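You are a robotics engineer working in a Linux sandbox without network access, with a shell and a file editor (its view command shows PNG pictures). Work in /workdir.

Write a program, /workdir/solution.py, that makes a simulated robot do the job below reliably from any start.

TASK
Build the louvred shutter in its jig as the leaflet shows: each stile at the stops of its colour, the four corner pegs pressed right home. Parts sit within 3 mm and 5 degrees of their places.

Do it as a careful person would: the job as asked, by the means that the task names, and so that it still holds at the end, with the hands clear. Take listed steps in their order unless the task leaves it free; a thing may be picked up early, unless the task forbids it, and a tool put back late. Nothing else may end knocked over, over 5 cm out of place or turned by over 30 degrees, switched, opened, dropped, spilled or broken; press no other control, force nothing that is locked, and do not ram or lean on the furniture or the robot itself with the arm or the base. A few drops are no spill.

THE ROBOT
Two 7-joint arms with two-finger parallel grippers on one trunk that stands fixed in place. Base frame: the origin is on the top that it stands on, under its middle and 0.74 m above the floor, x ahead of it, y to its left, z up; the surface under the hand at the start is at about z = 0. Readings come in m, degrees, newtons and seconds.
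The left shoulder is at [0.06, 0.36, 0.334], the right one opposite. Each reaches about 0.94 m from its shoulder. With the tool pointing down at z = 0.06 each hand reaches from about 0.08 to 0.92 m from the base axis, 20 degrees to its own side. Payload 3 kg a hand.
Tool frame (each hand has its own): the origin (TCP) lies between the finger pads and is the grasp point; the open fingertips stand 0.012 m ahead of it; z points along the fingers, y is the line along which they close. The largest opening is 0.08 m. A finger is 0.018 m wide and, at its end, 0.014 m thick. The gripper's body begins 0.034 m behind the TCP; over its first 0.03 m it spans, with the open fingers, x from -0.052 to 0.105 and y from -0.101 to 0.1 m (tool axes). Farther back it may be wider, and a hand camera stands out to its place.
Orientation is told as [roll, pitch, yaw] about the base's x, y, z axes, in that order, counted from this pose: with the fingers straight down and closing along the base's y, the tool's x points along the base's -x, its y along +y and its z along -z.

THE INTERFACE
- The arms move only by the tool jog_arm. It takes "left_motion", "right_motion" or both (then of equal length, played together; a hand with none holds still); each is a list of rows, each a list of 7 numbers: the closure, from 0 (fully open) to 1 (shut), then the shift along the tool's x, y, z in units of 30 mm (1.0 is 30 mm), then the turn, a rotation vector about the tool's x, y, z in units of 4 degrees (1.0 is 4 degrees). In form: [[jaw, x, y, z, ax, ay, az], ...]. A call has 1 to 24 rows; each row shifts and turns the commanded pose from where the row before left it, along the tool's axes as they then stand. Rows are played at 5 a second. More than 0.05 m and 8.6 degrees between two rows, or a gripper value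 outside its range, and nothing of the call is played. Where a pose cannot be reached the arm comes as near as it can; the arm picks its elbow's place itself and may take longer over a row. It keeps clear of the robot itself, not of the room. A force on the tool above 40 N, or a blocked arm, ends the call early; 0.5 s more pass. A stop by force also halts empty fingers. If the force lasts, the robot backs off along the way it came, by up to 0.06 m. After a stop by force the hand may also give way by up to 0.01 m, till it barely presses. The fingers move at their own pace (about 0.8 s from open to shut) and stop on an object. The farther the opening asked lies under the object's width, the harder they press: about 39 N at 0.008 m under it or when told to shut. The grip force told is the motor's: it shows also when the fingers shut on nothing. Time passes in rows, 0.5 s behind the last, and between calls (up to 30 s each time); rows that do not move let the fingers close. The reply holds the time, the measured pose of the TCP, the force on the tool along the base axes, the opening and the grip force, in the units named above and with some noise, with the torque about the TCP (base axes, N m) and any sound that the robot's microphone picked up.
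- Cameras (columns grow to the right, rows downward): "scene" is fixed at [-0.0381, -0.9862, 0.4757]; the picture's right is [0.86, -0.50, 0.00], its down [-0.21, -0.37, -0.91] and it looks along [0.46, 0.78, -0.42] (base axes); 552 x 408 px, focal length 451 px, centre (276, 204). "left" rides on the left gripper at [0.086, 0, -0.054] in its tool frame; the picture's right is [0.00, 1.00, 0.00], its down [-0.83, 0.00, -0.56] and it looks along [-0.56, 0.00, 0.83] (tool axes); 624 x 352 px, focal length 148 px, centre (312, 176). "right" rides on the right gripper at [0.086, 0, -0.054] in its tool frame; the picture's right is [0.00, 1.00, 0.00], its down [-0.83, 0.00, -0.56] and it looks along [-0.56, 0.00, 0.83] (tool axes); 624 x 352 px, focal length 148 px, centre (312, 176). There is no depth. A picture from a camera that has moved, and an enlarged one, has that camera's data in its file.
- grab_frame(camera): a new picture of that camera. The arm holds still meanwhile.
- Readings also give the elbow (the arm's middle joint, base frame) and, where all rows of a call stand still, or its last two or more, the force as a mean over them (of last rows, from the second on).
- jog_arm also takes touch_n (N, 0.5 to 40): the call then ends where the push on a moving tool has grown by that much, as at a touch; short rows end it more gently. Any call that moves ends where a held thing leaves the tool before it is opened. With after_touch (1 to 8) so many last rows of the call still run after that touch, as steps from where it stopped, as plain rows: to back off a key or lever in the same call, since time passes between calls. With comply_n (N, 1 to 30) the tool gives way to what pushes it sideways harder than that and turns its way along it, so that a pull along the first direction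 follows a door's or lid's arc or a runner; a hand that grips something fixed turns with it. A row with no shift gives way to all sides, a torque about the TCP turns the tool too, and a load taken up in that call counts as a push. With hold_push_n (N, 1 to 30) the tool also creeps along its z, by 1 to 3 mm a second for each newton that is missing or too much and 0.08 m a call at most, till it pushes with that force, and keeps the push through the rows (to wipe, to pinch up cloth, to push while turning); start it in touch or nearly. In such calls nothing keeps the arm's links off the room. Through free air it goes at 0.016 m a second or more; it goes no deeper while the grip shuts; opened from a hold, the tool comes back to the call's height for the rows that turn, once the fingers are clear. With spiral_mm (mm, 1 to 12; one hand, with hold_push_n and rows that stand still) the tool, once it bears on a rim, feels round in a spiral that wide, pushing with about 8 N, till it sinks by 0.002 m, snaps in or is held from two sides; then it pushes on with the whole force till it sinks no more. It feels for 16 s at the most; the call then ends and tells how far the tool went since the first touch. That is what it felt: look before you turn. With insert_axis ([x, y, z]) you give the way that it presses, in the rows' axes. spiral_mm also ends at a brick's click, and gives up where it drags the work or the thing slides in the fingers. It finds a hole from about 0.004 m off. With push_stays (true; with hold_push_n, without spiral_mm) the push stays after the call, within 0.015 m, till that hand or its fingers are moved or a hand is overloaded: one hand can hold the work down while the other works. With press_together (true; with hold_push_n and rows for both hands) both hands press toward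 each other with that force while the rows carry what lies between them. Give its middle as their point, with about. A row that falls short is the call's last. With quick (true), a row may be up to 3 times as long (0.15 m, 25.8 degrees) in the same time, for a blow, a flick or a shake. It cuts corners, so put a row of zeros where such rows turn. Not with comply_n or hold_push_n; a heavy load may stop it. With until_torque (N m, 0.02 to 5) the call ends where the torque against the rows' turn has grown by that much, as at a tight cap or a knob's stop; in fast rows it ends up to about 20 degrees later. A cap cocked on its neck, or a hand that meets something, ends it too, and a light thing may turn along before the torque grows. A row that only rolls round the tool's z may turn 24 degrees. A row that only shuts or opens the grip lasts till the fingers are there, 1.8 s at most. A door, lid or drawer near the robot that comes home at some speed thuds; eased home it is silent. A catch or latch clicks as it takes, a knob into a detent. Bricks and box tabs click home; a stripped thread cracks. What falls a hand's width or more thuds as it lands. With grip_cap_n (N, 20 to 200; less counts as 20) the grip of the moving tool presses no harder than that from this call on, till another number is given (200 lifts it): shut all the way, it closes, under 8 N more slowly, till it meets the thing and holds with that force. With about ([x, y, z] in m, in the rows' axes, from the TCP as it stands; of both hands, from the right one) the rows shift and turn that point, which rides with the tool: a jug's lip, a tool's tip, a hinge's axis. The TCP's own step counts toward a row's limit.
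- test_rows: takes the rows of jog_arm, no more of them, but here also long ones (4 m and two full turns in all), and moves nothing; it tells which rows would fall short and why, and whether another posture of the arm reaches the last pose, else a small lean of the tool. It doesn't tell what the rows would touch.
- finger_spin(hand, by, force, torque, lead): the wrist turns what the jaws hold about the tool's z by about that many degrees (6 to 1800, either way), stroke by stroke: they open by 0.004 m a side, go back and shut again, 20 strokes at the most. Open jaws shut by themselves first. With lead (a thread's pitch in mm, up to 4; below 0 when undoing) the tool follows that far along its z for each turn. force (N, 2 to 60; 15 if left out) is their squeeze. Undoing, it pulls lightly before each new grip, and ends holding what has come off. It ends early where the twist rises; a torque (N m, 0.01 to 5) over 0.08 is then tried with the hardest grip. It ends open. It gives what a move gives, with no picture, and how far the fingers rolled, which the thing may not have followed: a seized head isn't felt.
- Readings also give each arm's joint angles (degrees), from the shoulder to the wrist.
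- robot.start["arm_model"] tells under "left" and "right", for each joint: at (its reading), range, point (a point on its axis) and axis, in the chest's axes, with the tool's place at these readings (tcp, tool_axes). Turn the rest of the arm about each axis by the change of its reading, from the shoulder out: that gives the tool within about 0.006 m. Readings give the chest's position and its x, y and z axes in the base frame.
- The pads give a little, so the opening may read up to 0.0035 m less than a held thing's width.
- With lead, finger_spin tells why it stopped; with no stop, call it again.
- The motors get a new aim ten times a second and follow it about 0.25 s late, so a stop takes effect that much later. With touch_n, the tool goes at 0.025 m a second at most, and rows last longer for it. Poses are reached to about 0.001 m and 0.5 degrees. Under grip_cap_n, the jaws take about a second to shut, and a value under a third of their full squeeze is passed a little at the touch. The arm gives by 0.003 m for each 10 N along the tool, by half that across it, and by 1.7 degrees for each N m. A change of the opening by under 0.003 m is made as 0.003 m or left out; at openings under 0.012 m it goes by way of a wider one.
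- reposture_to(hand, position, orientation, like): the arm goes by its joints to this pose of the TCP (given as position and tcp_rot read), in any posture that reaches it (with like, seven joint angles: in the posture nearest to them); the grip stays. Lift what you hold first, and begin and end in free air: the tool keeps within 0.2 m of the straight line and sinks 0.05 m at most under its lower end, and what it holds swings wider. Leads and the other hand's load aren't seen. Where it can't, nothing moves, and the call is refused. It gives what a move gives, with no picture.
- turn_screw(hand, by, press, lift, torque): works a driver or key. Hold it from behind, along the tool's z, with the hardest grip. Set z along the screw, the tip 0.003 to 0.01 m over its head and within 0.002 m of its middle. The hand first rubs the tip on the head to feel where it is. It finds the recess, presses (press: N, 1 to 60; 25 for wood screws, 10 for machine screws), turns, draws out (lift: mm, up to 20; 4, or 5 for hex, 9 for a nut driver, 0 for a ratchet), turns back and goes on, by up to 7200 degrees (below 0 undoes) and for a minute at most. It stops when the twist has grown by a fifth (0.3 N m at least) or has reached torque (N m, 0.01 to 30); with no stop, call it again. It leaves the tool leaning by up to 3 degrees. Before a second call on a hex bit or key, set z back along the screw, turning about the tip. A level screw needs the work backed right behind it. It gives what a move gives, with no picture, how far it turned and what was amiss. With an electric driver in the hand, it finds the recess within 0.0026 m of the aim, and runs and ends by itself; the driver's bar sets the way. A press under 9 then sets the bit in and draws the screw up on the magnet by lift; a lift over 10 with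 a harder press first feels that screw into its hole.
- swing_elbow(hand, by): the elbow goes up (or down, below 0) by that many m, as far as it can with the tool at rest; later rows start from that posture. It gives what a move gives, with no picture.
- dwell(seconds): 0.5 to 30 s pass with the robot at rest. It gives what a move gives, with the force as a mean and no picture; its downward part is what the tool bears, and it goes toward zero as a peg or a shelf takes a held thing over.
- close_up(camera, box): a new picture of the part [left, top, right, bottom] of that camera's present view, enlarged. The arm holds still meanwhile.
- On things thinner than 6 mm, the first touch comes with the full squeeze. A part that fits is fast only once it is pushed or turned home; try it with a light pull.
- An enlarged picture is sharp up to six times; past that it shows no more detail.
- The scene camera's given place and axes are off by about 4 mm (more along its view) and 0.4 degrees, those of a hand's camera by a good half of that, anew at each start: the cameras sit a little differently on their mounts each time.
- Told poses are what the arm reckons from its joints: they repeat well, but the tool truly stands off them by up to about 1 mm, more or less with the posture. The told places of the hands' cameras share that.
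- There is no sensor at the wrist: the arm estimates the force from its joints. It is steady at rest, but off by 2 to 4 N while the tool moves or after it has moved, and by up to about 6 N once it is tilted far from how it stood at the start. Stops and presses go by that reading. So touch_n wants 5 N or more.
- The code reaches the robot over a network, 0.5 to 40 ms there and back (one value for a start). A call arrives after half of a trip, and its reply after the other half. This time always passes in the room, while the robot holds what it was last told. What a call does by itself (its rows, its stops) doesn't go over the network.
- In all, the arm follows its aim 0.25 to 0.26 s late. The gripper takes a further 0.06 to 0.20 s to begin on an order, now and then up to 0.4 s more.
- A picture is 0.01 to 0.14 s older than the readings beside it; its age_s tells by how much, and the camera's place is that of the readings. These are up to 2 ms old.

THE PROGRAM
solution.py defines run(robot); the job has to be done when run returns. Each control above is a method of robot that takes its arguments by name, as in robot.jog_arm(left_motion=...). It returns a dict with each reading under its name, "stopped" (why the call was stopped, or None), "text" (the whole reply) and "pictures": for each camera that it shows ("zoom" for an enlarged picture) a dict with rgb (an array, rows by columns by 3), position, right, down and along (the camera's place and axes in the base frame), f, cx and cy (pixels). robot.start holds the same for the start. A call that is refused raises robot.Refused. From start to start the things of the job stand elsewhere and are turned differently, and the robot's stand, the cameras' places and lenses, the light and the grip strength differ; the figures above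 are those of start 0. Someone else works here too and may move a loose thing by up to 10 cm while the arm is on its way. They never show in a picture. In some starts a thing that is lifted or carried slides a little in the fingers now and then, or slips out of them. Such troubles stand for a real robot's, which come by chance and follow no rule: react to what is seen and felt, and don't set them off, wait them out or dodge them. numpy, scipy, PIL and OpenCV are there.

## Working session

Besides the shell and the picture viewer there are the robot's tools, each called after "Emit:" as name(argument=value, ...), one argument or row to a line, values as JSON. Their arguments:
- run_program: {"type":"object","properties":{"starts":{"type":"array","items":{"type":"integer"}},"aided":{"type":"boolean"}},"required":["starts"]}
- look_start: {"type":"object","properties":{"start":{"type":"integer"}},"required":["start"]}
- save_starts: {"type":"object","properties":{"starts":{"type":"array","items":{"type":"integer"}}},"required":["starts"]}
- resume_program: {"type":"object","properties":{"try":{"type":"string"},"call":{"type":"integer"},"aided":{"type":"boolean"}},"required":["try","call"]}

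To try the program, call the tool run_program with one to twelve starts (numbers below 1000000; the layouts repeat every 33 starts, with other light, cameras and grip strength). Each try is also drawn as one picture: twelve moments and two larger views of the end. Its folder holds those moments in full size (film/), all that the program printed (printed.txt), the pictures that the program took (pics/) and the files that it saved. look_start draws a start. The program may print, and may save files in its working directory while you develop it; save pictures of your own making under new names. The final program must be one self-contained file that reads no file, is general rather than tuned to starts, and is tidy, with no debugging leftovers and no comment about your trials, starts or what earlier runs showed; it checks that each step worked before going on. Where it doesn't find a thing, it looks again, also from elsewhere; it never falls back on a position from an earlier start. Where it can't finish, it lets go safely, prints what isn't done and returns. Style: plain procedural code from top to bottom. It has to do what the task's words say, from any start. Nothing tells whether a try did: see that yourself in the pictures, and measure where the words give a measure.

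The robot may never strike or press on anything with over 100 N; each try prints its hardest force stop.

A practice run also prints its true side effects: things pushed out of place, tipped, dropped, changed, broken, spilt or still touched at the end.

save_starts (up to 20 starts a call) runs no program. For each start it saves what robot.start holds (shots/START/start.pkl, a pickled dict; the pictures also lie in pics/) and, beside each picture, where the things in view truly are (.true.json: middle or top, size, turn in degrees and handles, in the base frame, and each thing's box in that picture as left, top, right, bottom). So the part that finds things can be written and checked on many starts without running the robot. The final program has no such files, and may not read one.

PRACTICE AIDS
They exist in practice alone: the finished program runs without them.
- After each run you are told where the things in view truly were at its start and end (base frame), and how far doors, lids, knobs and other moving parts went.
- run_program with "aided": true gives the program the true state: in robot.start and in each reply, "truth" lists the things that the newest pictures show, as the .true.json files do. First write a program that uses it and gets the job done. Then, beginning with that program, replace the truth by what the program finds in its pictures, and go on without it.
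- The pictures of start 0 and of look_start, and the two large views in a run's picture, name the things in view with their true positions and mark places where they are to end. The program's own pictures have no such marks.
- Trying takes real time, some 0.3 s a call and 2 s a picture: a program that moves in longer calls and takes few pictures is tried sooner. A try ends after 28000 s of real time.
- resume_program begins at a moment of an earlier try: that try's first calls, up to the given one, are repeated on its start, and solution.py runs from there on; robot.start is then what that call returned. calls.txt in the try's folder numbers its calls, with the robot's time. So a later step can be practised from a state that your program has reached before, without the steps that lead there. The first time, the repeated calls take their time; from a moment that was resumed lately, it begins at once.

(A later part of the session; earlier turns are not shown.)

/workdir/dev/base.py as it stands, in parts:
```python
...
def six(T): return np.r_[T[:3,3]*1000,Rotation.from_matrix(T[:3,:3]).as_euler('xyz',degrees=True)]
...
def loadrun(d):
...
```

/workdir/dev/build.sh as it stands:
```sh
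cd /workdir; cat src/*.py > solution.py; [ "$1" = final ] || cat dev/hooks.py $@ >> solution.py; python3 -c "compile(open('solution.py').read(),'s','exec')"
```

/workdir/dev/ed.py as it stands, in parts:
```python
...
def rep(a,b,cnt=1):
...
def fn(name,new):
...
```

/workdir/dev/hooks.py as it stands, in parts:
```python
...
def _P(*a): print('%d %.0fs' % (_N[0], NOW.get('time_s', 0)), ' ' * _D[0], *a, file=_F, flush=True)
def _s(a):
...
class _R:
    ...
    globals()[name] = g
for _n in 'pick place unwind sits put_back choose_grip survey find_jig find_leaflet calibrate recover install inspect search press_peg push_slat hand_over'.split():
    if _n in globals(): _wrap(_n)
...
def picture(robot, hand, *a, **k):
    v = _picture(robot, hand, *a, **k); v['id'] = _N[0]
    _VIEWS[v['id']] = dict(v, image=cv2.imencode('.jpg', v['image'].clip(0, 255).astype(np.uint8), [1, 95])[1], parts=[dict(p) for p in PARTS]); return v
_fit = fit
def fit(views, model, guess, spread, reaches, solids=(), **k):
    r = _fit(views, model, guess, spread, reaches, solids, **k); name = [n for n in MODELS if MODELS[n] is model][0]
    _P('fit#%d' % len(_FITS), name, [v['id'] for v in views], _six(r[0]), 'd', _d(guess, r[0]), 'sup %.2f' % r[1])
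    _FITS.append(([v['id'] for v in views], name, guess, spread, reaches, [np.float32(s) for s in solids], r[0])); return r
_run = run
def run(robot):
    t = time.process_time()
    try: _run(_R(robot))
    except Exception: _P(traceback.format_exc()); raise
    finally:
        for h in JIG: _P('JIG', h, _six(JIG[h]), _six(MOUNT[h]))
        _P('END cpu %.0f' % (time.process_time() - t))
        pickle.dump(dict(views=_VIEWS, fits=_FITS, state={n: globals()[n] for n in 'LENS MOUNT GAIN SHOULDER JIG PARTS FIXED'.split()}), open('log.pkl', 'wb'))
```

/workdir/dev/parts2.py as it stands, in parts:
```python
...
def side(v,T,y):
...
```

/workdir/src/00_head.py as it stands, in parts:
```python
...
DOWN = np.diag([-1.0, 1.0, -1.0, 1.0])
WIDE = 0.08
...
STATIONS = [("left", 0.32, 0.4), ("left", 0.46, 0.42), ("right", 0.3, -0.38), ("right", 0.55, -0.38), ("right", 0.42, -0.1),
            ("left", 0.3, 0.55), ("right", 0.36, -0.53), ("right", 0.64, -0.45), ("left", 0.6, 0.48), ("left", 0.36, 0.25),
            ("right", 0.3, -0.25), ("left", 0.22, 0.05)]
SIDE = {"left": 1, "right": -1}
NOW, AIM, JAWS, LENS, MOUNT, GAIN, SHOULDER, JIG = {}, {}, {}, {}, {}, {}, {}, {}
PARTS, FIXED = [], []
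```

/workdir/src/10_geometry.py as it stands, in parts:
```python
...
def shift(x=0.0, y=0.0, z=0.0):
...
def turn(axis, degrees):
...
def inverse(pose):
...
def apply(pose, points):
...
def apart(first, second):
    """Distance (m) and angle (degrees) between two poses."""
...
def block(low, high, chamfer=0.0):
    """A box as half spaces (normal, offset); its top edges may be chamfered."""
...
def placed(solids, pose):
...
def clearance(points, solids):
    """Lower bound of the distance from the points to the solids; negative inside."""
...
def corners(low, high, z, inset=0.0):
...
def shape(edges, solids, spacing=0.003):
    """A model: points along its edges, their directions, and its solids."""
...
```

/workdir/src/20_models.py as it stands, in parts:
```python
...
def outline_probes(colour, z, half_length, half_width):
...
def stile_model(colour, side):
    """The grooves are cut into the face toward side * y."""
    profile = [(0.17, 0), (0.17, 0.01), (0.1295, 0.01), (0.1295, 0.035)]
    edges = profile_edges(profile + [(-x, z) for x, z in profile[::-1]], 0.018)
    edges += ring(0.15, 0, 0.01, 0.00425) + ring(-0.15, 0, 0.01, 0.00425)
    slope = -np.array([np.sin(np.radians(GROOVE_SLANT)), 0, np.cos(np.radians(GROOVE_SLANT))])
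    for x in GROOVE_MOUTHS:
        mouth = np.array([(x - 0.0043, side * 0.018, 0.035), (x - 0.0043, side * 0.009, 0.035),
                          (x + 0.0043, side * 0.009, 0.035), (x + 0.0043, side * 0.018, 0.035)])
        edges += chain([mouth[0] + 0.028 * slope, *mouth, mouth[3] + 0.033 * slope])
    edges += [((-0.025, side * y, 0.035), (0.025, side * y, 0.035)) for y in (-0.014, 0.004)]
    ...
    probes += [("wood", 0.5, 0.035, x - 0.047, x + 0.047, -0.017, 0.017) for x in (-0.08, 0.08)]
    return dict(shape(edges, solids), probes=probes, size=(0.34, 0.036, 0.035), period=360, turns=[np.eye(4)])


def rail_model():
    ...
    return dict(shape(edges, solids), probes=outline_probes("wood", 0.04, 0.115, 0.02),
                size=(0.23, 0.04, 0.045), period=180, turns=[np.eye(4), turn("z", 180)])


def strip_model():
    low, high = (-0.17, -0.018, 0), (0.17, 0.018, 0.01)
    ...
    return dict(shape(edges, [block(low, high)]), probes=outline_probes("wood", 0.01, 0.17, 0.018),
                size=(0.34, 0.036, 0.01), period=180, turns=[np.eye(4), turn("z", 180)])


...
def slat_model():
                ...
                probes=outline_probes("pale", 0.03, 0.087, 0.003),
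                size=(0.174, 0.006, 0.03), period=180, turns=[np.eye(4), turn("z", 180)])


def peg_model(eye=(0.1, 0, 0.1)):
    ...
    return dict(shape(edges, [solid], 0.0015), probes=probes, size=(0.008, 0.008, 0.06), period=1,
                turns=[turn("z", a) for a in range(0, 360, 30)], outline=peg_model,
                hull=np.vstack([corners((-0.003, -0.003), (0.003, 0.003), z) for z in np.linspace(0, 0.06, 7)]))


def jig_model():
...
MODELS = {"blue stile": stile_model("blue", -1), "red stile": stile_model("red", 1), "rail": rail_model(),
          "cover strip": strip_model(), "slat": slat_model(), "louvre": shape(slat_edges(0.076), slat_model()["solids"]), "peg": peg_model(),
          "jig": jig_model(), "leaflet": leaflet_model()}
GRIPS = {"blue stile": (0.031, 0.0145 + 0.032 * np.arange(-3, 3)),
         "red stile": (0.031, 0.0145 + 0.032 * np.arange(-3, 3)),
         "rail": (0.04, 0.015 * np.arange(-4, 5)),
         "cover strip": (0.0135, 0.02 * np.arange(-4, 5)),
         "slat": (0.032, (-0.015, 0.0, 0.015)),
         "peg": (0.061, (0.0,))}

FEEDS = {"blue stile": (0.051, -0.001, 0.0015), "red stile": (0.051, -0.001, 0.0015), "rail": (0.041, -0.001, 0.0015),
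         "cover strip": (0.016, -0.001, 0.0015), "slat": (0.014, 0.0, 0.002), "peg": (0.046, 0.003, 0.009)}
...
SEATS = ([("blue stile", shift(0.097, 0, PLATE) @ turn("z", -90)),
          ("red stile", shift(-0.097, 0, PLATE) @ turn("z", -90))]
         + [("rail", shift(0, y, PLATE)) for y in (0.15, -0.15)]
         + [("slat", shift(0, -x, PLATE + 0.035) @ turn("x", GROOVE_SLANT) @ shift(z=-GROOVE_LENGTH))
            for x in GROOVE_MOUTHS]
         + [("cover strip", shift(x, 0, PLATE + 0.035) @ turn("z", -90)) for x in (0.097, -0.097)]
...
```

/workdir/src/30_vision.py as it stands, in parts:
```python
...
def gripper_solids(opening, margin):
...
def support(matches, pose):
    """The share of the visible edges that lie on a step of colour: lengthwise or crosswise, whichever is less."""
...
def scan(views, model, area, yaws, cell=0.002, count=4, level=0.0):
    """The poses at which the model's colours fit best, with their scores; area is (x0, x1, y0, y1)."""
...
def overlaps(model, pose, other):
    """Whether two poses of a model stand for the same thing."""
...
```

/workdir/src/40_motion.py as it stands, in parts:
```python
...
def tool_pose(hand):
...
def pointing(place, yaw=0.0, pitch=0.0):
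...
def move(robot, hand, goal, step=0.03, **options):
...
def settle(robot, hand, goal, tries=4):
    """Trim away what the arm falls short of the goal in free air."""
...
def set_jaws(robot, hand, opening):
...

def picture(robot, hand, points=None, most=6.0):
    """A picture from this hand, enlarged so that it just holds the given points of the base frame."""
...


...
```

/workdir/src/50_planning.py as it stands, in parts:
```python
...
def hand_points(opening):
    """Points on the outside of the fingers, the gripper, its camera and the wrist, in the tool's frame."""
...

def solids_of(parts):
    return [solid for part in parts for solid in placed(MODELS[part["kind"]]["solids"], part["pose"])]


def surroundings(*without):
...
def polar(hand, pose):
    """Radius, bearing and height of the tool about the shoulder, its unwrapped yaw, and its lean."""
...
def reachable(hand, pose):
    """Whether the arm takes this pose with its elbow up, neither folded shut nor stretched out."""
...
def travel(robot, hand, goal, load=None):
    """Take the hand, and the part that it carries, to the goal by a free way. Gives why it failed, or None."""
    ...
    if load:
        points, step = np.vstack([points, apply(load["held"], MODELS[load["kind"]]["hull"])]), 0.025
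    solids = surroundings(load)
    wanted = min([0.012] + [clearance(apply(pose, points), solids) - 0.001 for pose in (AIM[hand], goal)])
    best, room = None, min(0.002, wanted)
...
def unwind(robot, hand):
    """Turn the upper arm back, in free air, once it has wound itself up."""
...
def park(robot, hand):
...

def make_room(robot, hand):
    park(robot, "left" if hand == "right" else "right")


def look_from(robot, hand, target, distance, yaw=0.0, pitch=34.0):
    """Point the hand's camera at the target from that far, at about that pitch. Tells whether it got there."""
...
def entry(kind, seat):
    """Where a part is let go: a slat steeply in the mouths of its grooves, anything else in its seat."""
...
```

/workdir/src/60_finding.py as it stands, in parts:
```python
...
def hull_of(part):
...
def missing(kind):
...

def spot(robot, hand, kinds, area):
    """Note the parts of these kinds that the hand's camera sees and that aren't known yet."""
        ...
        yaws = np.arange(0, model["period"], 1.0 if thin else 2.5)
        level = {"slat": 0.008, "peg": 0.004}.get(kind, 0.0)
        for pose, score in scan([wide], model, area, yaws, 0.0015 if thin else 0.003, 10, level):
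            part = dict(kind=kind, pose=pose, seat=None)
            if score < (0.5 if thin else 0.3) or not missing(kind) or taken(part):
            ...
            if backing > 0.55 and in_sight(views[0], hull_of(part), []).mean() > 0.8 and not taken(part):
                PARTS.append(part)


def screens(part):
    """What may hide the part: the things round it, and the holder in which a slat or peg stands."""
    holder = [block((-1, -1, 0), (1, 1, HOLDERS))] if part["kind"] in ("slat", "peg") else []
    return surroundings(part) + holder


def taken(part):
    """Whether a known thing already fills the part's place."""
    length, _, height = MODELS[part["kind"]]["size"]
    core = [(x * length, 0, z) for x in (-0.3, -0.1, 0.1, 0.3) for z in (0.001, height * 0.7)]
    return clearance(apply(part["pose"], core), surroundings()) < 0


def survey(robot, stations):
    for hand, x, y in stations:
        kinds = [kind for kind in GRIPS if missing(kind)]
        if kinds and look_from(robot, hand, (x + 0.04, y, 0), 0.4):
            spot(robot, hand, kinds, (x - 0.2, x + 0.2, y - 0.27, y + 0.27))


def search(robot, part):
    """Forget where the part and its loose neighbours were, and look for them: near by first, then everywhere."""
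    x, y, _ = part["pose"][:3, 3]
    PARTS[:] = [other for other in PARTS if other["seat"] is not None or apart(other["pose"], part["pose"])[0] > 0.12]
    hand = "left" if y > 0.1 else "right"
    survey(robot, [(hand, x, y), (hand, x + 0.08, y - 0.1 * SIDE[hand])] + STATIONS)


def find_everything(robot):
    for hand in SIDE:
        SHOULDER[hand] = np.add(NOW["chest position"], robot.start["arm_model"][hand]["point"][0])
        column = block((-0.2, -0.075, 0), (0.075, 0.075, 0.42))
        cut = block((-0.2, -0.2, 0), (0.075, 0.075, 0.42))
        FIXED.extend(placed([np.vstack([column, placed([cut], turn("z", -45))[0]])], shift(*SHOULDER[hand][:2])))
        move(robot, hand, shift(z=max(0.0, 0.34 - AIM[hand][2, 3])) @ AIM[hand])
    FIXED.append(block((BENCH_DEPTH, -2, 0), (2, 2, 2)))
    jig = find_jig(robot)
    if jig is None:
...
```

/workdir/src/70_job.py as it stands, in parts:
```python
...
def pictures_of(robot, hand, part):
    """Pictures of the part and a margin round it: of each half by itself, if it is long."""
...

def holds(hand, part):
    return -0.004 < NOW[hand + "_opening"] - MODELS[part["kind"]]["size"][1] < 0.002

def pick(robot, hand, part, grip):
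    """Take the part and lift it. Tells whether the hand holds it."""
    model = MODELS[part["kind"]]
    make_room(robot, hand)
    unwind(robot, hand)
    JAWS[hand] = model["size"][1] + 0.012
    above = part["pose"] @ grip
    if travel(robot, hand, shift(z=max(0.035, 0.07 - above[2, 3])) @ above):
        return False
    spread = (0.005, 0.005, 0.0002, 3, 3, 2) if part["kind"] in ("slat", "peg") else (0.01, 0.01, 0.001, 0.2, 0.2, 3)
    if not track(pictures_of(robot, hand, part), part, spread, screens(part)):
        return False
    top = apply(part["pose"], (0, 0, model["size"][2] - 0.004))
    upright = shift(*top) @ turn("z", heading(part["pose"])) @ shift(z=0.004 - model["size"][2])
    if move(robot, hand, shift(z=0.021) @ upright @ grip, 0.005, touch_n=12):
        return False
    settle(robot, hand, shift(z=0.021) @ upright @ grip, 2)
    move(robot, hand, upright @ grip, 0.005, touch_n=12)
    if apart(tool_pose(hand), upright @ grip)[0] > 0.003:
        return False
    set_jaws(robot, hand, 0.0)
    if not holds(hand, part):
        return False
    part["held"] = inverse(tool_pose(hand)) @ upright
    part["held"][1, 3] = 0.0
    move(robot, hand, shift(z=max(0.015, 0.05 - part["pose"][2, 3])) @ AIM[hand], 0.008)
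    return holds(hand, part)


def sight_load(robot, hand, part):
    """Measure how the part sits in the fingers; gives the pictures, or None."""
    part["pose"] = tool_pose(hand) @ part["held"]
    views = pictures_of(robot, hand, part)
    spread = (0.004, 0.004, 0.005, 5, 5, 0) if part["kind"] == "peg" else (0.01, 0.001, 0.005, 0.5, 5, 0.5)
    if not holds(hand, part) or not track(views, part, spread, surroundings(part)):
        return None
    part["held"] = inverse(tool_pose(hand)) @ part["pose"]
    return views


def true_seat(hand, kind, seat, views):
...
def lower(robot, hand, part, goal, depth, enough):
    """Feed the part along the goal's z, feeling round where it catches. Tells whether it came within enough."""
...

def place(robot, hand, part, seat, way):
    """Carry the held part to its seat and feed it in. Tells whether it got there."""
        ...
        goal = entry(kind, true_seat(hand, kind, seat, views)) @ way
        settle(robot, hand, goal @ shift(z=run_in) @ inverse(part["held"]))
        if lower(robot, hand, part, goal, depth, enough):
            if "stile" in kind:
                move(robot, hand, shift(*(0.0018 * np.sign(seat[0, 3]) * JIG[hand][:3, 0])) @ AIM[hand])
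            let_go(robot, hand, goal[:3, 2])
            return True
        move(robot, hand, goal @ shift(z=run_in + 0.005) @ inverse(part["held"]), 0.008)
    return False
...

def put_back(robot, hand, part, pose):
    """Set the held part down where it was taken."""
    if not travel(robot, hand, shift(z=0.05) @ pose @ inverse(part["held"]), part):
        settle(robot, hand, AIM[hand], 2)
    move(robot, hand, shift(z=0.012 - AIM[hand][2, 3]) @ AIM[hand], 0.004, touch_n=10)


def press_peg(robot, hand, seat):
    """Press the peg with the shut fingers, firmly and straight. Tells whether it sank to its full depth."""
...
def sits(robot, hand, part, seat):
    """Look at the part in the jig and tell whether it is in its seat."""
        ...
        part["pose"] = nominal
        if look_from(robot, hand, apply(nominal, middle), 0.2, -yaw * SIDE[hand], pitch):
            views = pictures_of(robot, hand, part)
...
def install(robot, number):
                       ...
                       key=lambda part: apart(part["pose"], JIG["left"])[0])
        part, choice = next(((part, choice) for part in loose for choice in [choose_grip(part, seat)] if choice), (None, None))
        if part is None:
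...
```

View /workdir/v/a.png

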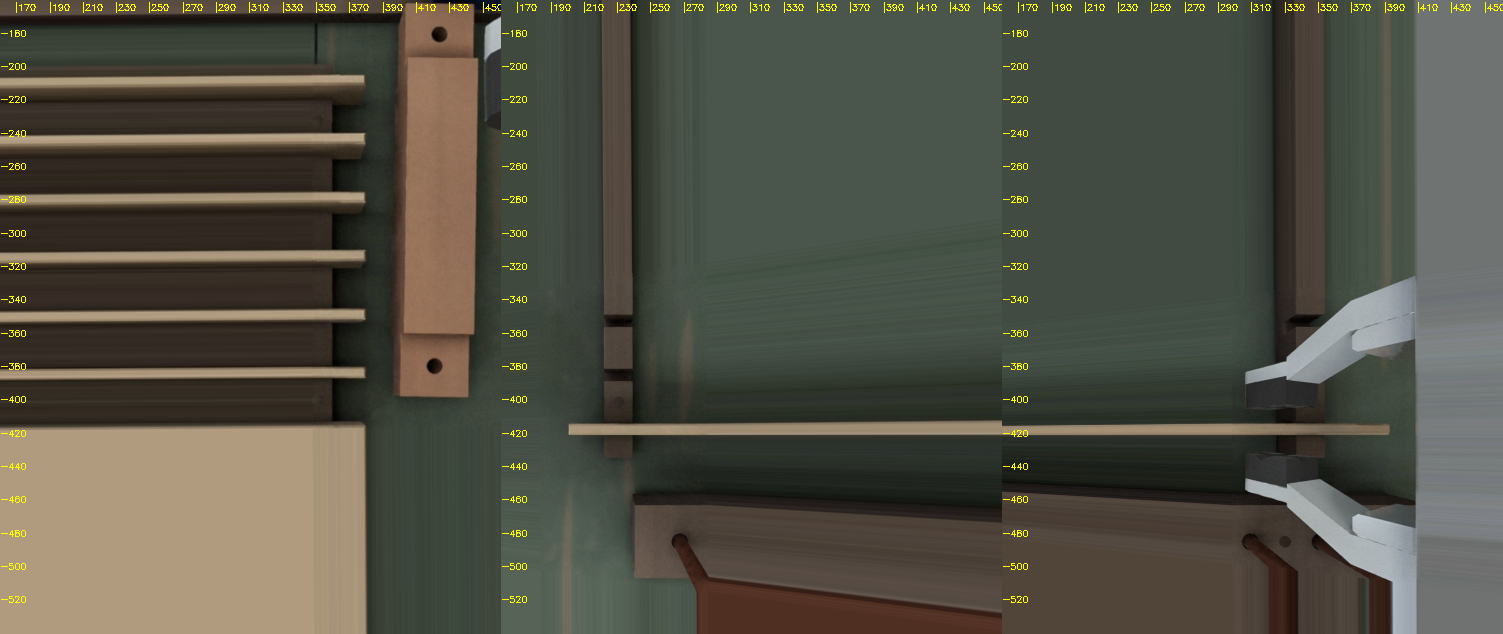

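```bash
cd /workdir && cp -r src src_v2 && cat > /tmp/e.py <<'P'
exec(open('dev/ed.py').read())
rep('''NOW, AIM, JAWS, LENS, MOUNT, GAIN, SHOULDER, JIG = {}, {}, {}, {}, {}, {}, {}, {}
PARTS, FIXED = [], []''','''OTHER = {"left": "right", "right": "left"}
UPRIGHT = np.eye(4)
NOW, AIM, JAWS, SPAN, LENS, MOUNT, GAIN, SHOULDER, JIG = {}, {}, {}, {}, {}, {}, {}, {}, {}
PARTS, FIXED, RACKS = [], [], []''')
# models
rep('''    return dict(shape(edges, solids), probes=probes, size=(0.34, 0.036, 0.035), period=360, turns=[np.eye(4)])''',
'''    leans = [shift(y=side * 0.018) @ turn("x", -side * angle) @ shift(y=-side * 0.018) for angle in (0, 3, 6, 9)]
    return dict(shape(edges, solids), probes=probes, size=(0.34, 0.036, 0.035), period=360, turns=leans,
                colour="wood", rolls=(0, 90, -90), alike=[UPRIGHT])''')
rep('''size=(0.23, 0.04, 0.045), period=180, turns=[np.eye(4), turn("z", 180)])''','''size=(0.23, 0.04, 0.045), period=180, turns=[UPRIGHT, turn("z", 180)],
                colour="wood", rolls=(0, 90), alike=[UPRIGHT, turn("x", 180)])''')
rep('''size=(0.34, 0.036, 0.01), period=180, turns=[np.eye(4), turn("z", 180)])''','''size=(0.34, 0.036, 0.01), period=180, turns=[UPRIGHT, turn("z", 180)],
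                colour="wood", rolls=(0,), alike=[UPRIGHT, turn("x", 180)])''')
rep('''size=(0.174, 0.006, 0.03), period=180, turns=[np.eye(4), turn("z", 180)])''','''size=(0.174, 0.006, 0.03), period=180, turns=[UPRIGHT, turn("z", 180)],
                colour="pale", rolls=(90, 45, -45, 0), alike=[UPRIGHT, turn("x", 180)], level=0.008,
                holder=[block((x - 0.009, -0.019, -0.008), (x + 0.009, 0.019, 0.016)) for x in (-0.06, 0.06)])''')
rep('''outline=peg_model,
''','''outline=peg_model,
                colour="peg", rolls=(0,), alike=[turn("z", a) for a in range(0, 360, 2)], level=0.004,
                holder=[block((-0.025, -0.025, -0.004), (0.025, 0.025, 0.019))],
''')
rep('''FEEDS = {''','''SIDE_GRIPS = {"blue stile": (0.013, (-0.04, 0.04, -0.06, 0.06)), "red stile": (0.013, (-0.04, 0.04, -0.06, 0.06)),
              "rail": (0.015, (-0.04, 0.04, -0.06, 0.06)), "cover strip": (0.013, (-0.06, 0.06)),
              "slat": (0.01, (-0.04, 0.04, -0.06, 0.06, -0.076, 0.076)), "peg": (0.009, (0.002, 0.009, 0.016))}

FEEDS = {''')
# planning
rep('''def solids_of(parts):''','''def hand_solids(hand):
    solids = gripper_solids(NOW[hand + "_opening"], 0)[1:]
    solids += [block((-0.021, -0.104, -0.12), (0.021, 0.104, -0.036)), block((-0.052, -0.02, -0.09), (0.107, 0.02, -0.046)),
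               block((-0.075, -0.075, -0.3), (0.075, 0.075, -0.1))]
    return placed(solids, tool_pose(hand))


def solids_of(parts):''')
rep('''    solids = surroundings(load)
''','''    solids = surroundings(load) + hand_solids(OTHER[hand])
''')
fn('make_room','''
def make_room(robot, hand):
    if not holds(OTHER[hand]):
        park(robot, OTHER[hand])
''')
fn('look_from','''
def viewpoints(hand, target, distance, yaws, pitches):
    """Those poses, with the hand's camera that far from the target and aimed at it, that are free and within reach."""
    poses = [pointing((0, 0, 0), yaw, pitch) for yaw in yaws for pitch in pitches]
    poses = [shift(*(target - apply(pose @ LENS[hand]["mount"], (0, 0, distance)))) @ pose for pose in poses]
    return [pose for pose in poses
            if reachable(hand, pose) and clearance(apply(pose, hand_points(WIDE)), surroundings()) > 0.025]


def look_from(robot, hand, target, distance, yaw=0.0, pitch=34.0):
    """Point the hand's camera at the target from that far, at about that pitch. Tells whether it got there."""
    make_room(robot, hand)
    poses = viewpoints(hand, target, distance, [yaw], np.arange(pitch, -12, -6))
    return bool(poses) and not travel(robot, hand, poses[0])


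def look_round(robot, hand, points, distance):
    """Pictures of these points from three sides that lie far apart."""
    def spanned(poses):
        a, b, c = [(pose @ LENS[hand]["mount"])[:3, 3] for pose in poses]
        return np.linalg.norm(np.cross(b - a, c - a))

    make_room(robot, hand)
    unwind(robot, hand)
    poses = viewpoints(hand, np.mean(points, 0), distance, range(-120, 121, 30), (10, 22, 34, 50))
    return [picture(robot, hand, points) for pose in max(itertools.combinations(poses, 3), key=spanned, default=poses)
            if not travel(robot, hand, pose)]
''')
fn('choose_grip','''
def middle_of(kind):
    return shift(z=MODELS[kind]["size"][2] / 2)


def between_pads(part):
    """The pose that the pads will give the part, rolled upright about its upper edge, and the way to lift it."""
    if part["hand"]:
        return part["pose"], part["pose"][:3, 2]
    height = np.abs(MODELS[part["kind"]]["size"] @ part["lie"][:3, 2])
    top = part["pose"] @ middle_of(part["kind"]) @ part["lie"] @ shift(z=max(0.0, height / 2 - 0.004))
    roll, pitch, yaw = Rotation.from_matrix(top[:3, :3]).as_euler("xyz", degrees=True)
    level = shift(*top[:3, 3]) @ turn("xyz", (np.clip(roll, -15, 15) * part["fallen"], pitch * part["fallen"], yaw))
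    return level @ inverse(top) @ part["pose"], level[:3, 2]


def meeting(hand, part):
    """Where this hand holds out a part that it has taken by its side, with its top toward the other hand."""
    pose = shift(0.38, 0, 0.2)
    slants = [(0, SIDE[hand], 1), (0, -SIDE[hand], 1)]
    pose[:3, :3] = Rotation.align_vectors(slants, [part["lie"][:3, 2], (0, 0, 1)])[0].as_matrix()
    return pose @ inverse(middle_of(part["kind"]))


def choose_grip(part, seat):
    """The hand, the tool's pose in the part's frame and the part's turn in its seat; None if nothing fits."""
    kind, tipped = part["kind"], part["lie"] is not UPRIGHT
    height, offsets = (SIDE_GRIPS if tipped else GRIPS)[kind]
    frame = middle_of(kind) @ part["lie"] if tipped else UPRIGHT
    yaws = range(0, 360, 30) if kind == "peg" and not tipped else (0, 180)
    pose, up = between_pads(part)
    options = []
    for hand, offset, yaw, pitch in itertools.product(SIDE, offsets, yaws, (0, 6, 12, 18, 22, 26, 30, -6, -12, -17)):
        grip = frame @ pointing((offset, 0, height + 0.004 * np.sin(np.radians(abs(pitch)))), yaw, pitch)
        taking = pose @ grip
        if hand == part["hand"] or not all(reachable(hand, shift(*(up * rise)) @ taking) for rise in (0, 0.04, 0.08)):
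            continue
        for way in [UPRIGHT] if tipped else MODELS[kind]["turns"]:
            giving = (meeting(hand, part) if tipped else entry(kind, JIG[hand] @ seat)) @ way @ grip
            if all(reachable(hand, shift(z=rise) @ giving) for rise in (0, 0.06)):
                rolls = [abs(place[3] - place[1] + 30 * SIDE[hand]) for place in (polar(hand, taking), polar(hand, giving))]
                cost = (abs(offset) / 0.02 + max(pitch / 15, -pitch / 6) + (rolls[0] + 1.5 * rolls[1]) / 120
                        + 10 * polar(hand, taking)[0] + 40 * abs(way[1, 2]))
                options.append((cost, hand, grip, way, taking, giving))
    solids, best, room = surroundings(part) + RACKS, None, -0.002
    beside = hand_solids(part["hand"]) if part["hand"] else []
    for _, hand, grip, way, taking, giving in sorted(options, key=lambda option: option[0]):
        gap = min(clearance(np.vstack([apply(tool, hand_points(span(part, grip) + spare)) + rise * np.array(away)
                                       for rise in (0.001, 0.012, 0.024)]), near)
                  for tool, spare, away, near in ((taking, 0.012, up, solids + beside), (giving, 0.007, (0, 0, 1), solids)))
        if gap > room + 0.0003:
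            best, room = (hand, grip, way), gap
            if gap > (0.015 if beside else 0.002):
                break
    return best


def span(part, grip):
    return np.linalg.norm(grip[:3, 1] * MODELS[part["kind"]]["size"])
''')
rep('''def picture(robot''','''def holds(hand):
    return not JAWS[hand] and -0.004 < NOW[hand + "_opening"] - SPAN.get(hand, WIDE) < 0.002


def picture(robot''',2) if 0 else None
s=open('src/40_motion.py').read().replace('''def picture(robot''','''def holds(hand):
    return not JAWS[hand] and -0.004 < NOW[hand + "_opening"] - SPAN.get(hand, WIDE) < 0.002


def picture(robot''');open('src/40_motion.py','w').write(s)
# finding
rep('''        level = {"slat": 0.008, "peg": 0.004}.get(kind, 0.0)
        for pose, score in scan([wide], model, area, yaws, 0.0015 if thin else 0.003, 10, level):
            part = dict(kind=kind, pose=pose, seat=None)''','''        for pose, score in scan([wide], model, area, yaws, 0.0015 if thin else 0.003, 10, model.get("level", 0.0)):
            part = new_part(kind, pose)''')
rep('''                PARTS.append(part)
''','''                PARTS.append(part)
                RACKS.extend(placed(model.get("holder", []), part["pose"]))


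def fallen_part(kind, pose):
    """The part in a pose of any sort, with the side noted that lies uppermost."""
    middle = middle_of(kind)
    lies = [UPRIGHT, turn("y", 90)] if kind == "peg" else [UPRIGHT, turn("x", 90), turn("x", -90)]
    alike, lie = max(itertools.product(MODELS[kind]["alike"], lies), key=lambda pair: (pose @ pair[0] @ pair[1])[2, 2])
    return dict(new_part(kind, pose @ middle @ alike @ inverse(middle)), lie=lie, fallen=True)


def fallen_guesses(views, kind, area):
    """Poses in which a part of this kind may lie: as it was laid out, or along any streak of its colour."""
    model = MODELS[kind]
    thickness, width, length = sorted(model["size"])
    streak = dict(probes=outline_probes(model["colour"], thickness / 2, length / 2, width / 2), size=(length, width, 0))
    along = (turn("y", 90) if kind == "peg" else UPRIGHT) @ inverse(middle_of(kind))
    found = [item for level in np.arange(0, 0.07, 0.012)
             for item in scan(views, streak, area, range(0, 180, 3), 0.002, 6, level + thickness / 2)]
    streaks = []
    for pose, _ in sorted(found, key=lambda item: -item[1]):
        if not any(overlaps(streak, pose, other) and abs(pose[:3, 0] @ other[:3, 0]) > 0.97 for other in streaks):
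            streaks.append(pose)
    guesses = [pose for pose, _ in scan(views, model, area, range(0, model["period"], 2), 0.002, 8, model.get("level", 0.0))
               if not taken(new_part(kind, pose))][:2]
    for pose in [pose for pose in streaks if not taken(new_part(kind, pose @ turn("x", model["rolls"][0]) @ along))][:3]:
        guesses += [pose @ turn("xyz", angles) @ along
                    for angles in itertools.product(model["rolls"], (0, -10, 10), (0, 180)[:1 + (model["period"] != 180)])]
    return guesses


def best_fit(views, kind, guesses, reaches):
    """The part as it fits the pictures best, in a place that is free, and its support."""
    fits = [fit(views, MODELS[kind], guess, (0.02, 0.02, 0.02, 20, 20, 20), reaches, surroundings()) for guess in guesses]
    parts = [(fallen_part(kind, pose), backing) for pose, backing in fits]
    return max([item for item in parts if not taken(item[0]) and hull_of(item[0])[:, 2].min() > -0.004],
               key=lambda item: item[1], default=(None, 0.0))


def spot_fallen(robot, hand, kind, x, y):
    """Look round this place for a part that may lie on its side, aslant or on top of other things."""
    area, reach = (x - 0.14, x + 0.14, y - 0.14, y + 0.14), max(MODELS[kind]["size"]) / 4
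    views = look_round(robot, hand, corners(area[::2], area[1::2], 0.02, -reach), 0.33)
    if len(views) < 2:
        return
    part, backing = best_fit(views, kind, fallen_guesses(views, kind, area), (0.008, 0.005, 0.003, 0.0015))
    if backing > 0.3:
        views = look_round(robot, hand, np.vstack([hull_of(part) + margin for margin in (-0.012, 0.012)]), 0.2 + reach)
        ends = [part["lie"] @ turn("z", angle) @ inverse(part["lie"]) for angle in (0, 180)]
        guesses = [part["pose"] @ middle_of(kind) @ end @ inverse(middle_of(kind)) for end in ends]
        part, backing = best_fit(views, kind, guesses, (0.004, 0.002, 0.001, 0.0007))
        if backing > 0.5:
            PARTS.append(part)
''')
rep('''def spot(robot''','''def new_part(kind, pose):
    return dict(kind=kind, pose=pose, lie=UPRIGHT, fallen=False, hand=None, seat=None)


def spot(robot''')
rep('''if part["kind"] in ("slat", "peg") else []
    return surroundings(part) + holder''','''if "holder" in MODELS[part["kind"]] and not part["fallen"] else []
    return surroundings(part) + holder + (hand_solids(part["hand"]) if part["hand"] else [])''')
fn('taken','''
def taken(part):
    """Whether a known thing already fills the part's place."""
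    core = [(x, 0, z) for x in (-0.3, -0.1, 0.1, 0.3) for z in (0.3, 0.7)]
    return clearance(apply(part["pose"], np.multiply(core, MODELS[part["kind"]]["size"])), surroundings()) < 0
''')
fn('search','''
def search(robot, part):
    """Forget where the part and its loose neighbours were, and look for them: near by first, then everywhere."""
    x, y, _ = part["pose"][:3, 3]
    PARTS[:] = [other for other in PARTS if other is not part]
    hand = "left" if y > 0.1 else "right"
    JAWS.update(left=WIDE, right=WIDE)
    if part["fallen"]:
        spot_fallen(robot, hand, part["kind"], x, y)
    if missing(part["kind"]):
        PARTS[:] = [other for other in PARTS if other["seat"] is not None or apart(other["pose"], part["pose"])[0] > 0.12]
        survey(robot, [(hand, x, y), (hand, x + 0.08, y - 0.1 * SIDE[hand])] + STATIONS)
''')
# job
fn('holds','') if 0 else None
s=open('src/70_job.py').read()
i=s.index('def holds(hand, part)');j=s.index('def pick(')
s=(s[:i]+s[j:]).replace('holds(hand, part)','holds(hand)');open('src/70_job.py','w').write(s)
fn('track','''
def track(views, part, spread, solids, pivots=(0,)):
    """Fit the part anew, also further along its length or pivoted in the pads. Tells whether it was recognised."""
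    model, tool, best = MODELS[part["kind"]], views[0]["tool"], (None, 0.0)
    thin = part["kind"] in ("slat", "peg")
    reaches = (0.0025, 0.0015, 0.0007, 0.0005) if thin else (0.005, 0.003, 0.0015, 0.0007)
    for pivot, along in itertools.product(pivots, (0, -1, 1, -2, 2)):
        if best[1] > (0.55 if pivot else 0.7):
            break
        guess = tool @ turn("y", pivot) @ inverse(tool) @ part["pose"] @ shift(along * 1.5 * reaches[0])
        best = max(best, fit(views, model, guess, spread, reaches, solids), key=lambda item: item[1])
    if best[1] > 0.45:
        part["pose"] = best[0]
    return best[1] > 0.45
''')
fn('pick','''
def pick(robot, hand, part, grip):
    """Take the part from where it lies, or from the other hand, and lift it. Tells whether the hand holds it."""
    make_room(robot, hand)
    unwind(robot, hand)
    SPAN[hand] = span(part, grip)
    JAWS[hand] = SPAN[hand] + 0.012
    pose, up = between_pads(part)
    if travel(robot, hand, shift(*up * max(0.035, 0.07 - (pose @ grip)[2, 3])) @ pose @ grip):
        return False
    spread = (0.005, 0.005, 0.0002, 3, 3, 2) if part["kind"] in ("slat", "peg") else (0.01, 0.01, 0.001, 0.2, 0.2, 3)
    if not track(pictures_of(robot, hand, part), part, turned_spread(spread, part["lie"]), screens(part)):
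        return False
    pose, up = between_pads(part)
    if move(robot, hand, shift(*up * 0.021) @ pose @ grip, 0.005, touch_n=12):
        return False
    settle(robot, hand, shift(*up * 0.021) @ pose @ grip, 2)
    if part["kind"] in ("slat", "peg") and part["lie"] is not UPRIGHT:
        move(robot, hand, shift(*up * -0.002) @ pose @ grip, 0.0015, touch_n=6)
    else:
        move(robot, hand, pose @ grip, 0.005, touch_n=12)
    if apart(tool_pose(hand), pose @ grip)[0] > 0.0035:
        return False
    set_jaws(robot, hand, 0.0)
    if not holds(hand):
        return False
    giver, part["hand"], part["held"] = part["hand"], hand, inverse(tool_pose(hand)) @ pose
    part["held"][1, 3] -= (part["held"] @ middle_of(part["kind"]))[1, 3]
    if giver:
        let_go(robot, giver)
    move(robot, hand, shift(*up * (0.05 if part["fallen"] else 0.05 - pose[2, 3])) @ AIM[hand], 0.008)
    part["pose"] = tool_pose(hand) @ part["held"]
    make_room(robot, hand)
    return holds(hand)


def turned_spread(spread, axes):
    """A spread that is given along other axes, which stand so in the model's frame."""
    return (np.reshape(spread, (2, 3)) @ np.abs(axes[:3, :3].T)).ravel()
''')
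rep('''    spread = (0.004, 0.004, 0.005, 5, 5, 0) if part["kind"] == "peg" else (0.01, 0.001, 0.005, 0.5, 5, 0.5)
    if not holds(hand) or not track(views, part, spread, surroundings(part)):''','''    spread = turned_spread((0.01, 0.001, 0.005, 0.5, 5, 0.5), part["lie"])
    if part["kind"] == "peg":
        spread = (0.004, 0.004, 0.005, 5, 5, 0)
    if not holds(hand) or not track(views, part, spread, surroundings(part), (0, -5, 5, -10, 10)):''')
rep('''def place(robot''','''def heel_in(robot, hand, part, goal, outward):
    """Set one end of a stile down well inside its stops, slide it to its place and lay the stile down about it."""
    def path(end):
        heel = shift(0.17 * end, 0, 0.01)
        return [shift(*outward * (0.0004 - 0.6 * inset)) @ goal @ shift(-end * inset, 0, height)
                @ heel @ turn("y", end * angle) @ inverse(part["held"] @ heel)
                for inset, height, angle in ((0.004, 0.053, 9.5), (0.004, 0.003, 9.5), (0, 0.001, 9.5), (0, 0.0005, 1.5))]

    poses = max(path(1), path(-1), key=lambda poses: sum(reachable(hand, pose) for pose in poses))
    settle(robot, hand, poses[0], 2)
    return not any(move(robot, hand, pose, 0.003, touch_n=12) for pose in poses[1:])


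def place(robot''')
rep('''        settle(robot, hand, goal @ shift(z=run_in) @ inverse(part["held"]))
        if lower(robot, hand, part, goal, depth, enough):
            if "stile" in kind:
                move(robot, hand, shift(*(0.0018 * np.sign(seat[0, 3]) * JIG[hand][:3, 0])) @ AIM[hand])
            let_go(robot, hand, goal[:3, 2])
            return True
        move(robot, hand, goal @ shift(z=run_in + 0.005) @ inverse(part["held"]), 0.008)''','''        outward = np.sign(seat[0, 3]) * JIG[hand][:3, 0]
        if "stile" in kind:
            heel_in(robot, hand, part, goal, outward)
        else:
            settle(robot, hand, goal @ shift(z=run_in) @ inverse(part["held"]))
        if lower(robot, hand, part, goal, depth, enough):
            if "stile" in kind:
                move(robot, hand, shift(*outward * 0.0012) @ AIM[hand])
            let_go(robot, hand)
            return True
        move(robot, hand, goal @ shift(z=run_in + 0.025) @ inverse(part["held"]), 0.008)''')
fn('let_go','''
def let_go(robot, hand):
    if not JAWS[hand]:
        set_jaws(robot, hand, min(WIDE, max(0.013, NOW[hand + "_opening"] + 0.007)))
    move(robot, hand, AIM[hand] @ shift(z=-0.04), 0.008)
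''')
fn('put_back','''
def put_back(robot, hand, part, pose):
    """Set the held part down in this pose or, if there is no way to it, right where it is."""
    if not travel(robot, hand, shift(z=0.08) @ pose @ inverse(part["held"]), part):
        settle(robot, hand, AIM[hand], 2)
    if holds(hand):
        move(robot, hand, shift(z=0.012 - AIM[hand][2, 3]) @ AIM[hand], 0.003, touch_n=8)
''')
fn('install','''
def bring(robot, part, seat, choice, home):
    """Take the part to its seat, from hand to hand if it lies on its side. After a mishap both hands let go."""
    hand, grip, way = choice
    origin, lie = part["pose"], part["lie"]
    held = pick(robot, hand, part, grip)
    if held and lie is not UPRIGHT:
        held = not travel(robot, hand, meeting(hand, part) @ grip, part) and sight_load(robot, hand, part)
        part["lie"] = UPRIGHT
        choice = held and choose_grip(part, seat)
        hand, grip, way = choice or (hand, grip, way)
        held = choice and pick(robot, hand, part, grip)
        origin = home if held else origin
    if held and place(robot, hand, part, seat, way):
        part.update(hand=None, fallen=True, pose=JIG[hand] @ seat)
        return hand
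    if hand != part["hand"]:
        let_go(robot, hand)
    if part["hand"]:
        hand = part["hand"]
        if holds(hand):
            put_back(robot, hand, part, origin)
        part.update(hand=None, fallen=True, pose=tool_pose(hand) @ part["held"])
        let_go(robot, hand)
    return None


def install(robot, number):
    """Bring a part to this seat, beginning anew after each mishap. Tells whether it sits there."""
    kind, seat = SEATS[number]
    home = None
    for _ in range(6):
        loose = sorted((part for part in PARTS if part["kind"] == kind and part["seat"] is None),
                       key=lambda part: (not part["fallen"], apart(part["pose"], JIG["left"])[0]))
        part, choice = next(((part, choice) for part in loose for choice in [choose_grip(part, seat)] if choice), (None, None))
        if part is None:
            return False
        home = part["pose"] if home is None else home
        hand = bring(robot, part, seat, choice, home)
        if hand and (press_peg(robot, hand, seat) if kind == "peg" else sits(robot, hand, part, seat)):
            part["seat"] = number
            return True
        search(robot, part)
    return False
''')
# hooks
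rep("search press_peg push_slat hand_over'","search press_peg spot_fallen heel_in'")
rep('''_fit = fit
''','''_fit = fit; _Q = [0]; _best_fit = best_fit
def best_fit(views, kind, guesses, reaches):
    _Q[0] = 1; r = _best_fit(views, kind, guesses, reaches); _Q[0] = 0
    _P('fit#%d' % len(_FITS), 'BEST of', len(guesses), [v['id'] for v in views], _s(r))
    if r[0]: _FITS.append(([v['id'] for v in views], kind, None, None, reaches, [np.float32(s) for s in surroundings()], r[0]['pose']))
    return r
''')
rep('''    r = _fit(views, model, guess, spread, reaches, solids, **k); name''','''    r = _fit(views, model, guess, spread, reaches, solids, **k)
    if _Q[0]: return r
    name''')
rep("parts=[dict(p) for p in PARTS]); return v","parts=[dict(p) for p in PARTS], truth=NOW.get('truth')); return v")
rep("JIG PARTS FIXED'","JIG PARTS FIXED RACKS'")
P
python3 /tmp/e.py && cat > dev/drop.py <<'P'

# ======== forced drops (practice only)
import random
_DROP = dict(n=None, done=set(), seat=None); _KINDS = ('blue stile', 'red stile', 'rail', 'slat', 'cover strip', 'peg'); _PROB = dict(slat=1.0, peg=1.0)
_jog = _R.__getattr__
def _ga(s, n):
    f = _jog(s, n)
    if n != 'jog_arm': return f
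    def g(**k):
        key = [a for a in k if a.endswith('_motion')][0]; hand = key[:-7]; rows = k[key]
        if _DROP['n'] is None or not holds(hand): return f(**k)
        if len(rows) <= _DROP['n']: _DROP['n'] -= len(rows); return f(**k)
        n, _DROP['n'] = _DROP['n'], None
        jaw = 1 - max(0.014, SPAN[hand] + 0.006) / WIDE
        rows = rows[:n] + [[jaw] + r[1:] for r in (rows + [[0] * 7] * 3)[n:n + 3]]
        _P('NOTE forced drop'); f(**{key: rows[:24]}); r = dict(f(**{key: [[1.0] + [0] * 6] * 3})); r['stopped'] = 'forced'; return r
    return g
_R.__getattr__ = _ga
_install = install
def install(robot, number):
    if number == 0: random.seed(float(NOW['left_position'][0]) + LENS['left']['f'])
    _DROP['n'] = random.randint(6, 19) if random.random() < _PROB.get(SEATS[number][0], 0.4) else None
    r = _install(robot, number)
    return r or SEATS[number][0] in ('slat', 'peg')
P
sh dev/build.sh dev/drop.py; cat dev/res.py; cat > /tmp/t.py <<'P'
exec(open('dev/base.py').read())
L=loadrun('014_start19')
for p in PARTS: p.update(lie=UPRIGHT,fallen=False,hand=None)
for p in PARTS:
    RACKS.extend(placed(MODELS[p['kind']].get('holder',[]),p['pose']))
for n in (0,1,2,3,4,11,12,13):
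    k,seat=SEATS[n]
    for p in [p for p in PARTS if p['kind']==k][:2]:
        t=time.time();c=choose_grip(p,seat);print(n,k,six(p['pose']).round(),c and (c[0],six(c[1]@DOWN).round(),six(c[2]).round()),'%.1f'%(time.time()-t))
P
python3 /tmp/t.py
```

```text
# ---- resume support
def _restore(robot, d):
    L = pickle.loads(__import__('base64').b64decode(d))
    for n, v in L.items():
        g = globals()[n]; g.clear(); (g.update if isinstance(g, dict) else g.extend)(v)
    note(robot.start)
    for h in SIDE: AIM[h] = tool_pose(h); JAWS[h] = NOW[h + '_opening'] if NOW[h + '_grasp_force'] < 5 else 0.0
def _truth(robot, word):
    r = robot.grab_frame(camera='scene')
    _P('TRUTH', [(t['name'], t.get('centre'), t.get('tilt')) if isinstance(t, dict) and 'name' in t else t for t in r.get('truth', []) if word in str(t)])
0 blue stile [281. 250.  -0.  -0.   0.  -2.] ('left', array([14.,  0., 32.,  0., 18.,  0.]), array([ 0., -0.,  2.,  6.,  0.,  0.])) 0.4
1 red stile [377. 340.  -0.   0.   0.   1.] ('left', array([14.,  0., 31.,  0.,  0.,  0.]), array([0., 0., 0., 0., 0., 0.])) 0.3
2 rail [ 433. -308.   -1.   -0.    0.   89.] ('right', array([ 0.,  0., 40.,  0.,  0.,  0.]), array([  0.,   0.,   0.,   0.,   0., 180.])) 0.3
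2 rail [ 694. -347.   -1.   -0.    0.   70.] ('right', array([-45.,   0.,  40.,   0.,   0.,   0.]), array([  0.,   0.,   0.,   0.,   0., 180.])) 0.4
3 rail [ 433. -308.   -1.   -0.    0.   89.] ('right', array([ 0.,  0., 40.,  0.,  0.,  0.]), array([0., 0., 0., 0., 0., 0.])) 0.3
3 rail [ 694. -347.   -1.   -0.    0.   70.] ('right', array([-45.,   0.,  40.,   0.,   0.,   0.]), array([0., 0., 0., 0., 0., 0.])) 0.3
4 slat [ 290. -247.    8.    0.    0.   -0.] ('right', array([ 0.,  0., 33.,  0., 18.,  0.]), array([0., 0., 0., 0., 0., 0.])) 0.1
4 slat [ 290. -213.    8.    0.    0.   -0.] ('right', array([ 0.,  0., 33.,  0., 18.,  0.]), array([0., 0., 0., 0., 0., 0.])) 0.1
11 cover strip [302. 425.  -0.   0.  -0.   1.] ('left', array([ 20.,   0.,  14.,   0., -12., 180.]), array([  0.,   0.,   0.,   0.,   0., 180.])) 0.2
11 cover strip [440. 543.  -0.   0.  -0.  22.] ('left', array([ 0.,  0., 14.,  0.,  0.,  0.]), array([0., 0., 0., 0., 0., 0.])) 0.2
12 cover strip [302. 425.  -0.   0.  -0.   1.] ('left', array([20.,  0., 14.,  0., 12.,  0.]), array([0., 0., 0., 0., 0., 0.])) 0.1
12 cover strip [440. 543.  -0.   0.  -0.  22.] ('left', array([ 0.,  0., 14.,  0.,  0.,  0.]), array([0., 0., 0., 0., 0., 0.])) 0.2
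13 peg [ 309. -484.    4.    0.    0.    0.] ('right', array([ 0.,  0., 62.,  0., 12.,  0.]), array([ 0.,  0.,  0.,  0.,  0., 90.])) 0.2
13 peg [ 393. -484.    4.   -0.    0.    0.] ('right', array([ 0.,  0., 61.,  0.,  0.,  0.]), array([ 0.,  0.,  0.,  0.,  0., 90.])) 0.6
```

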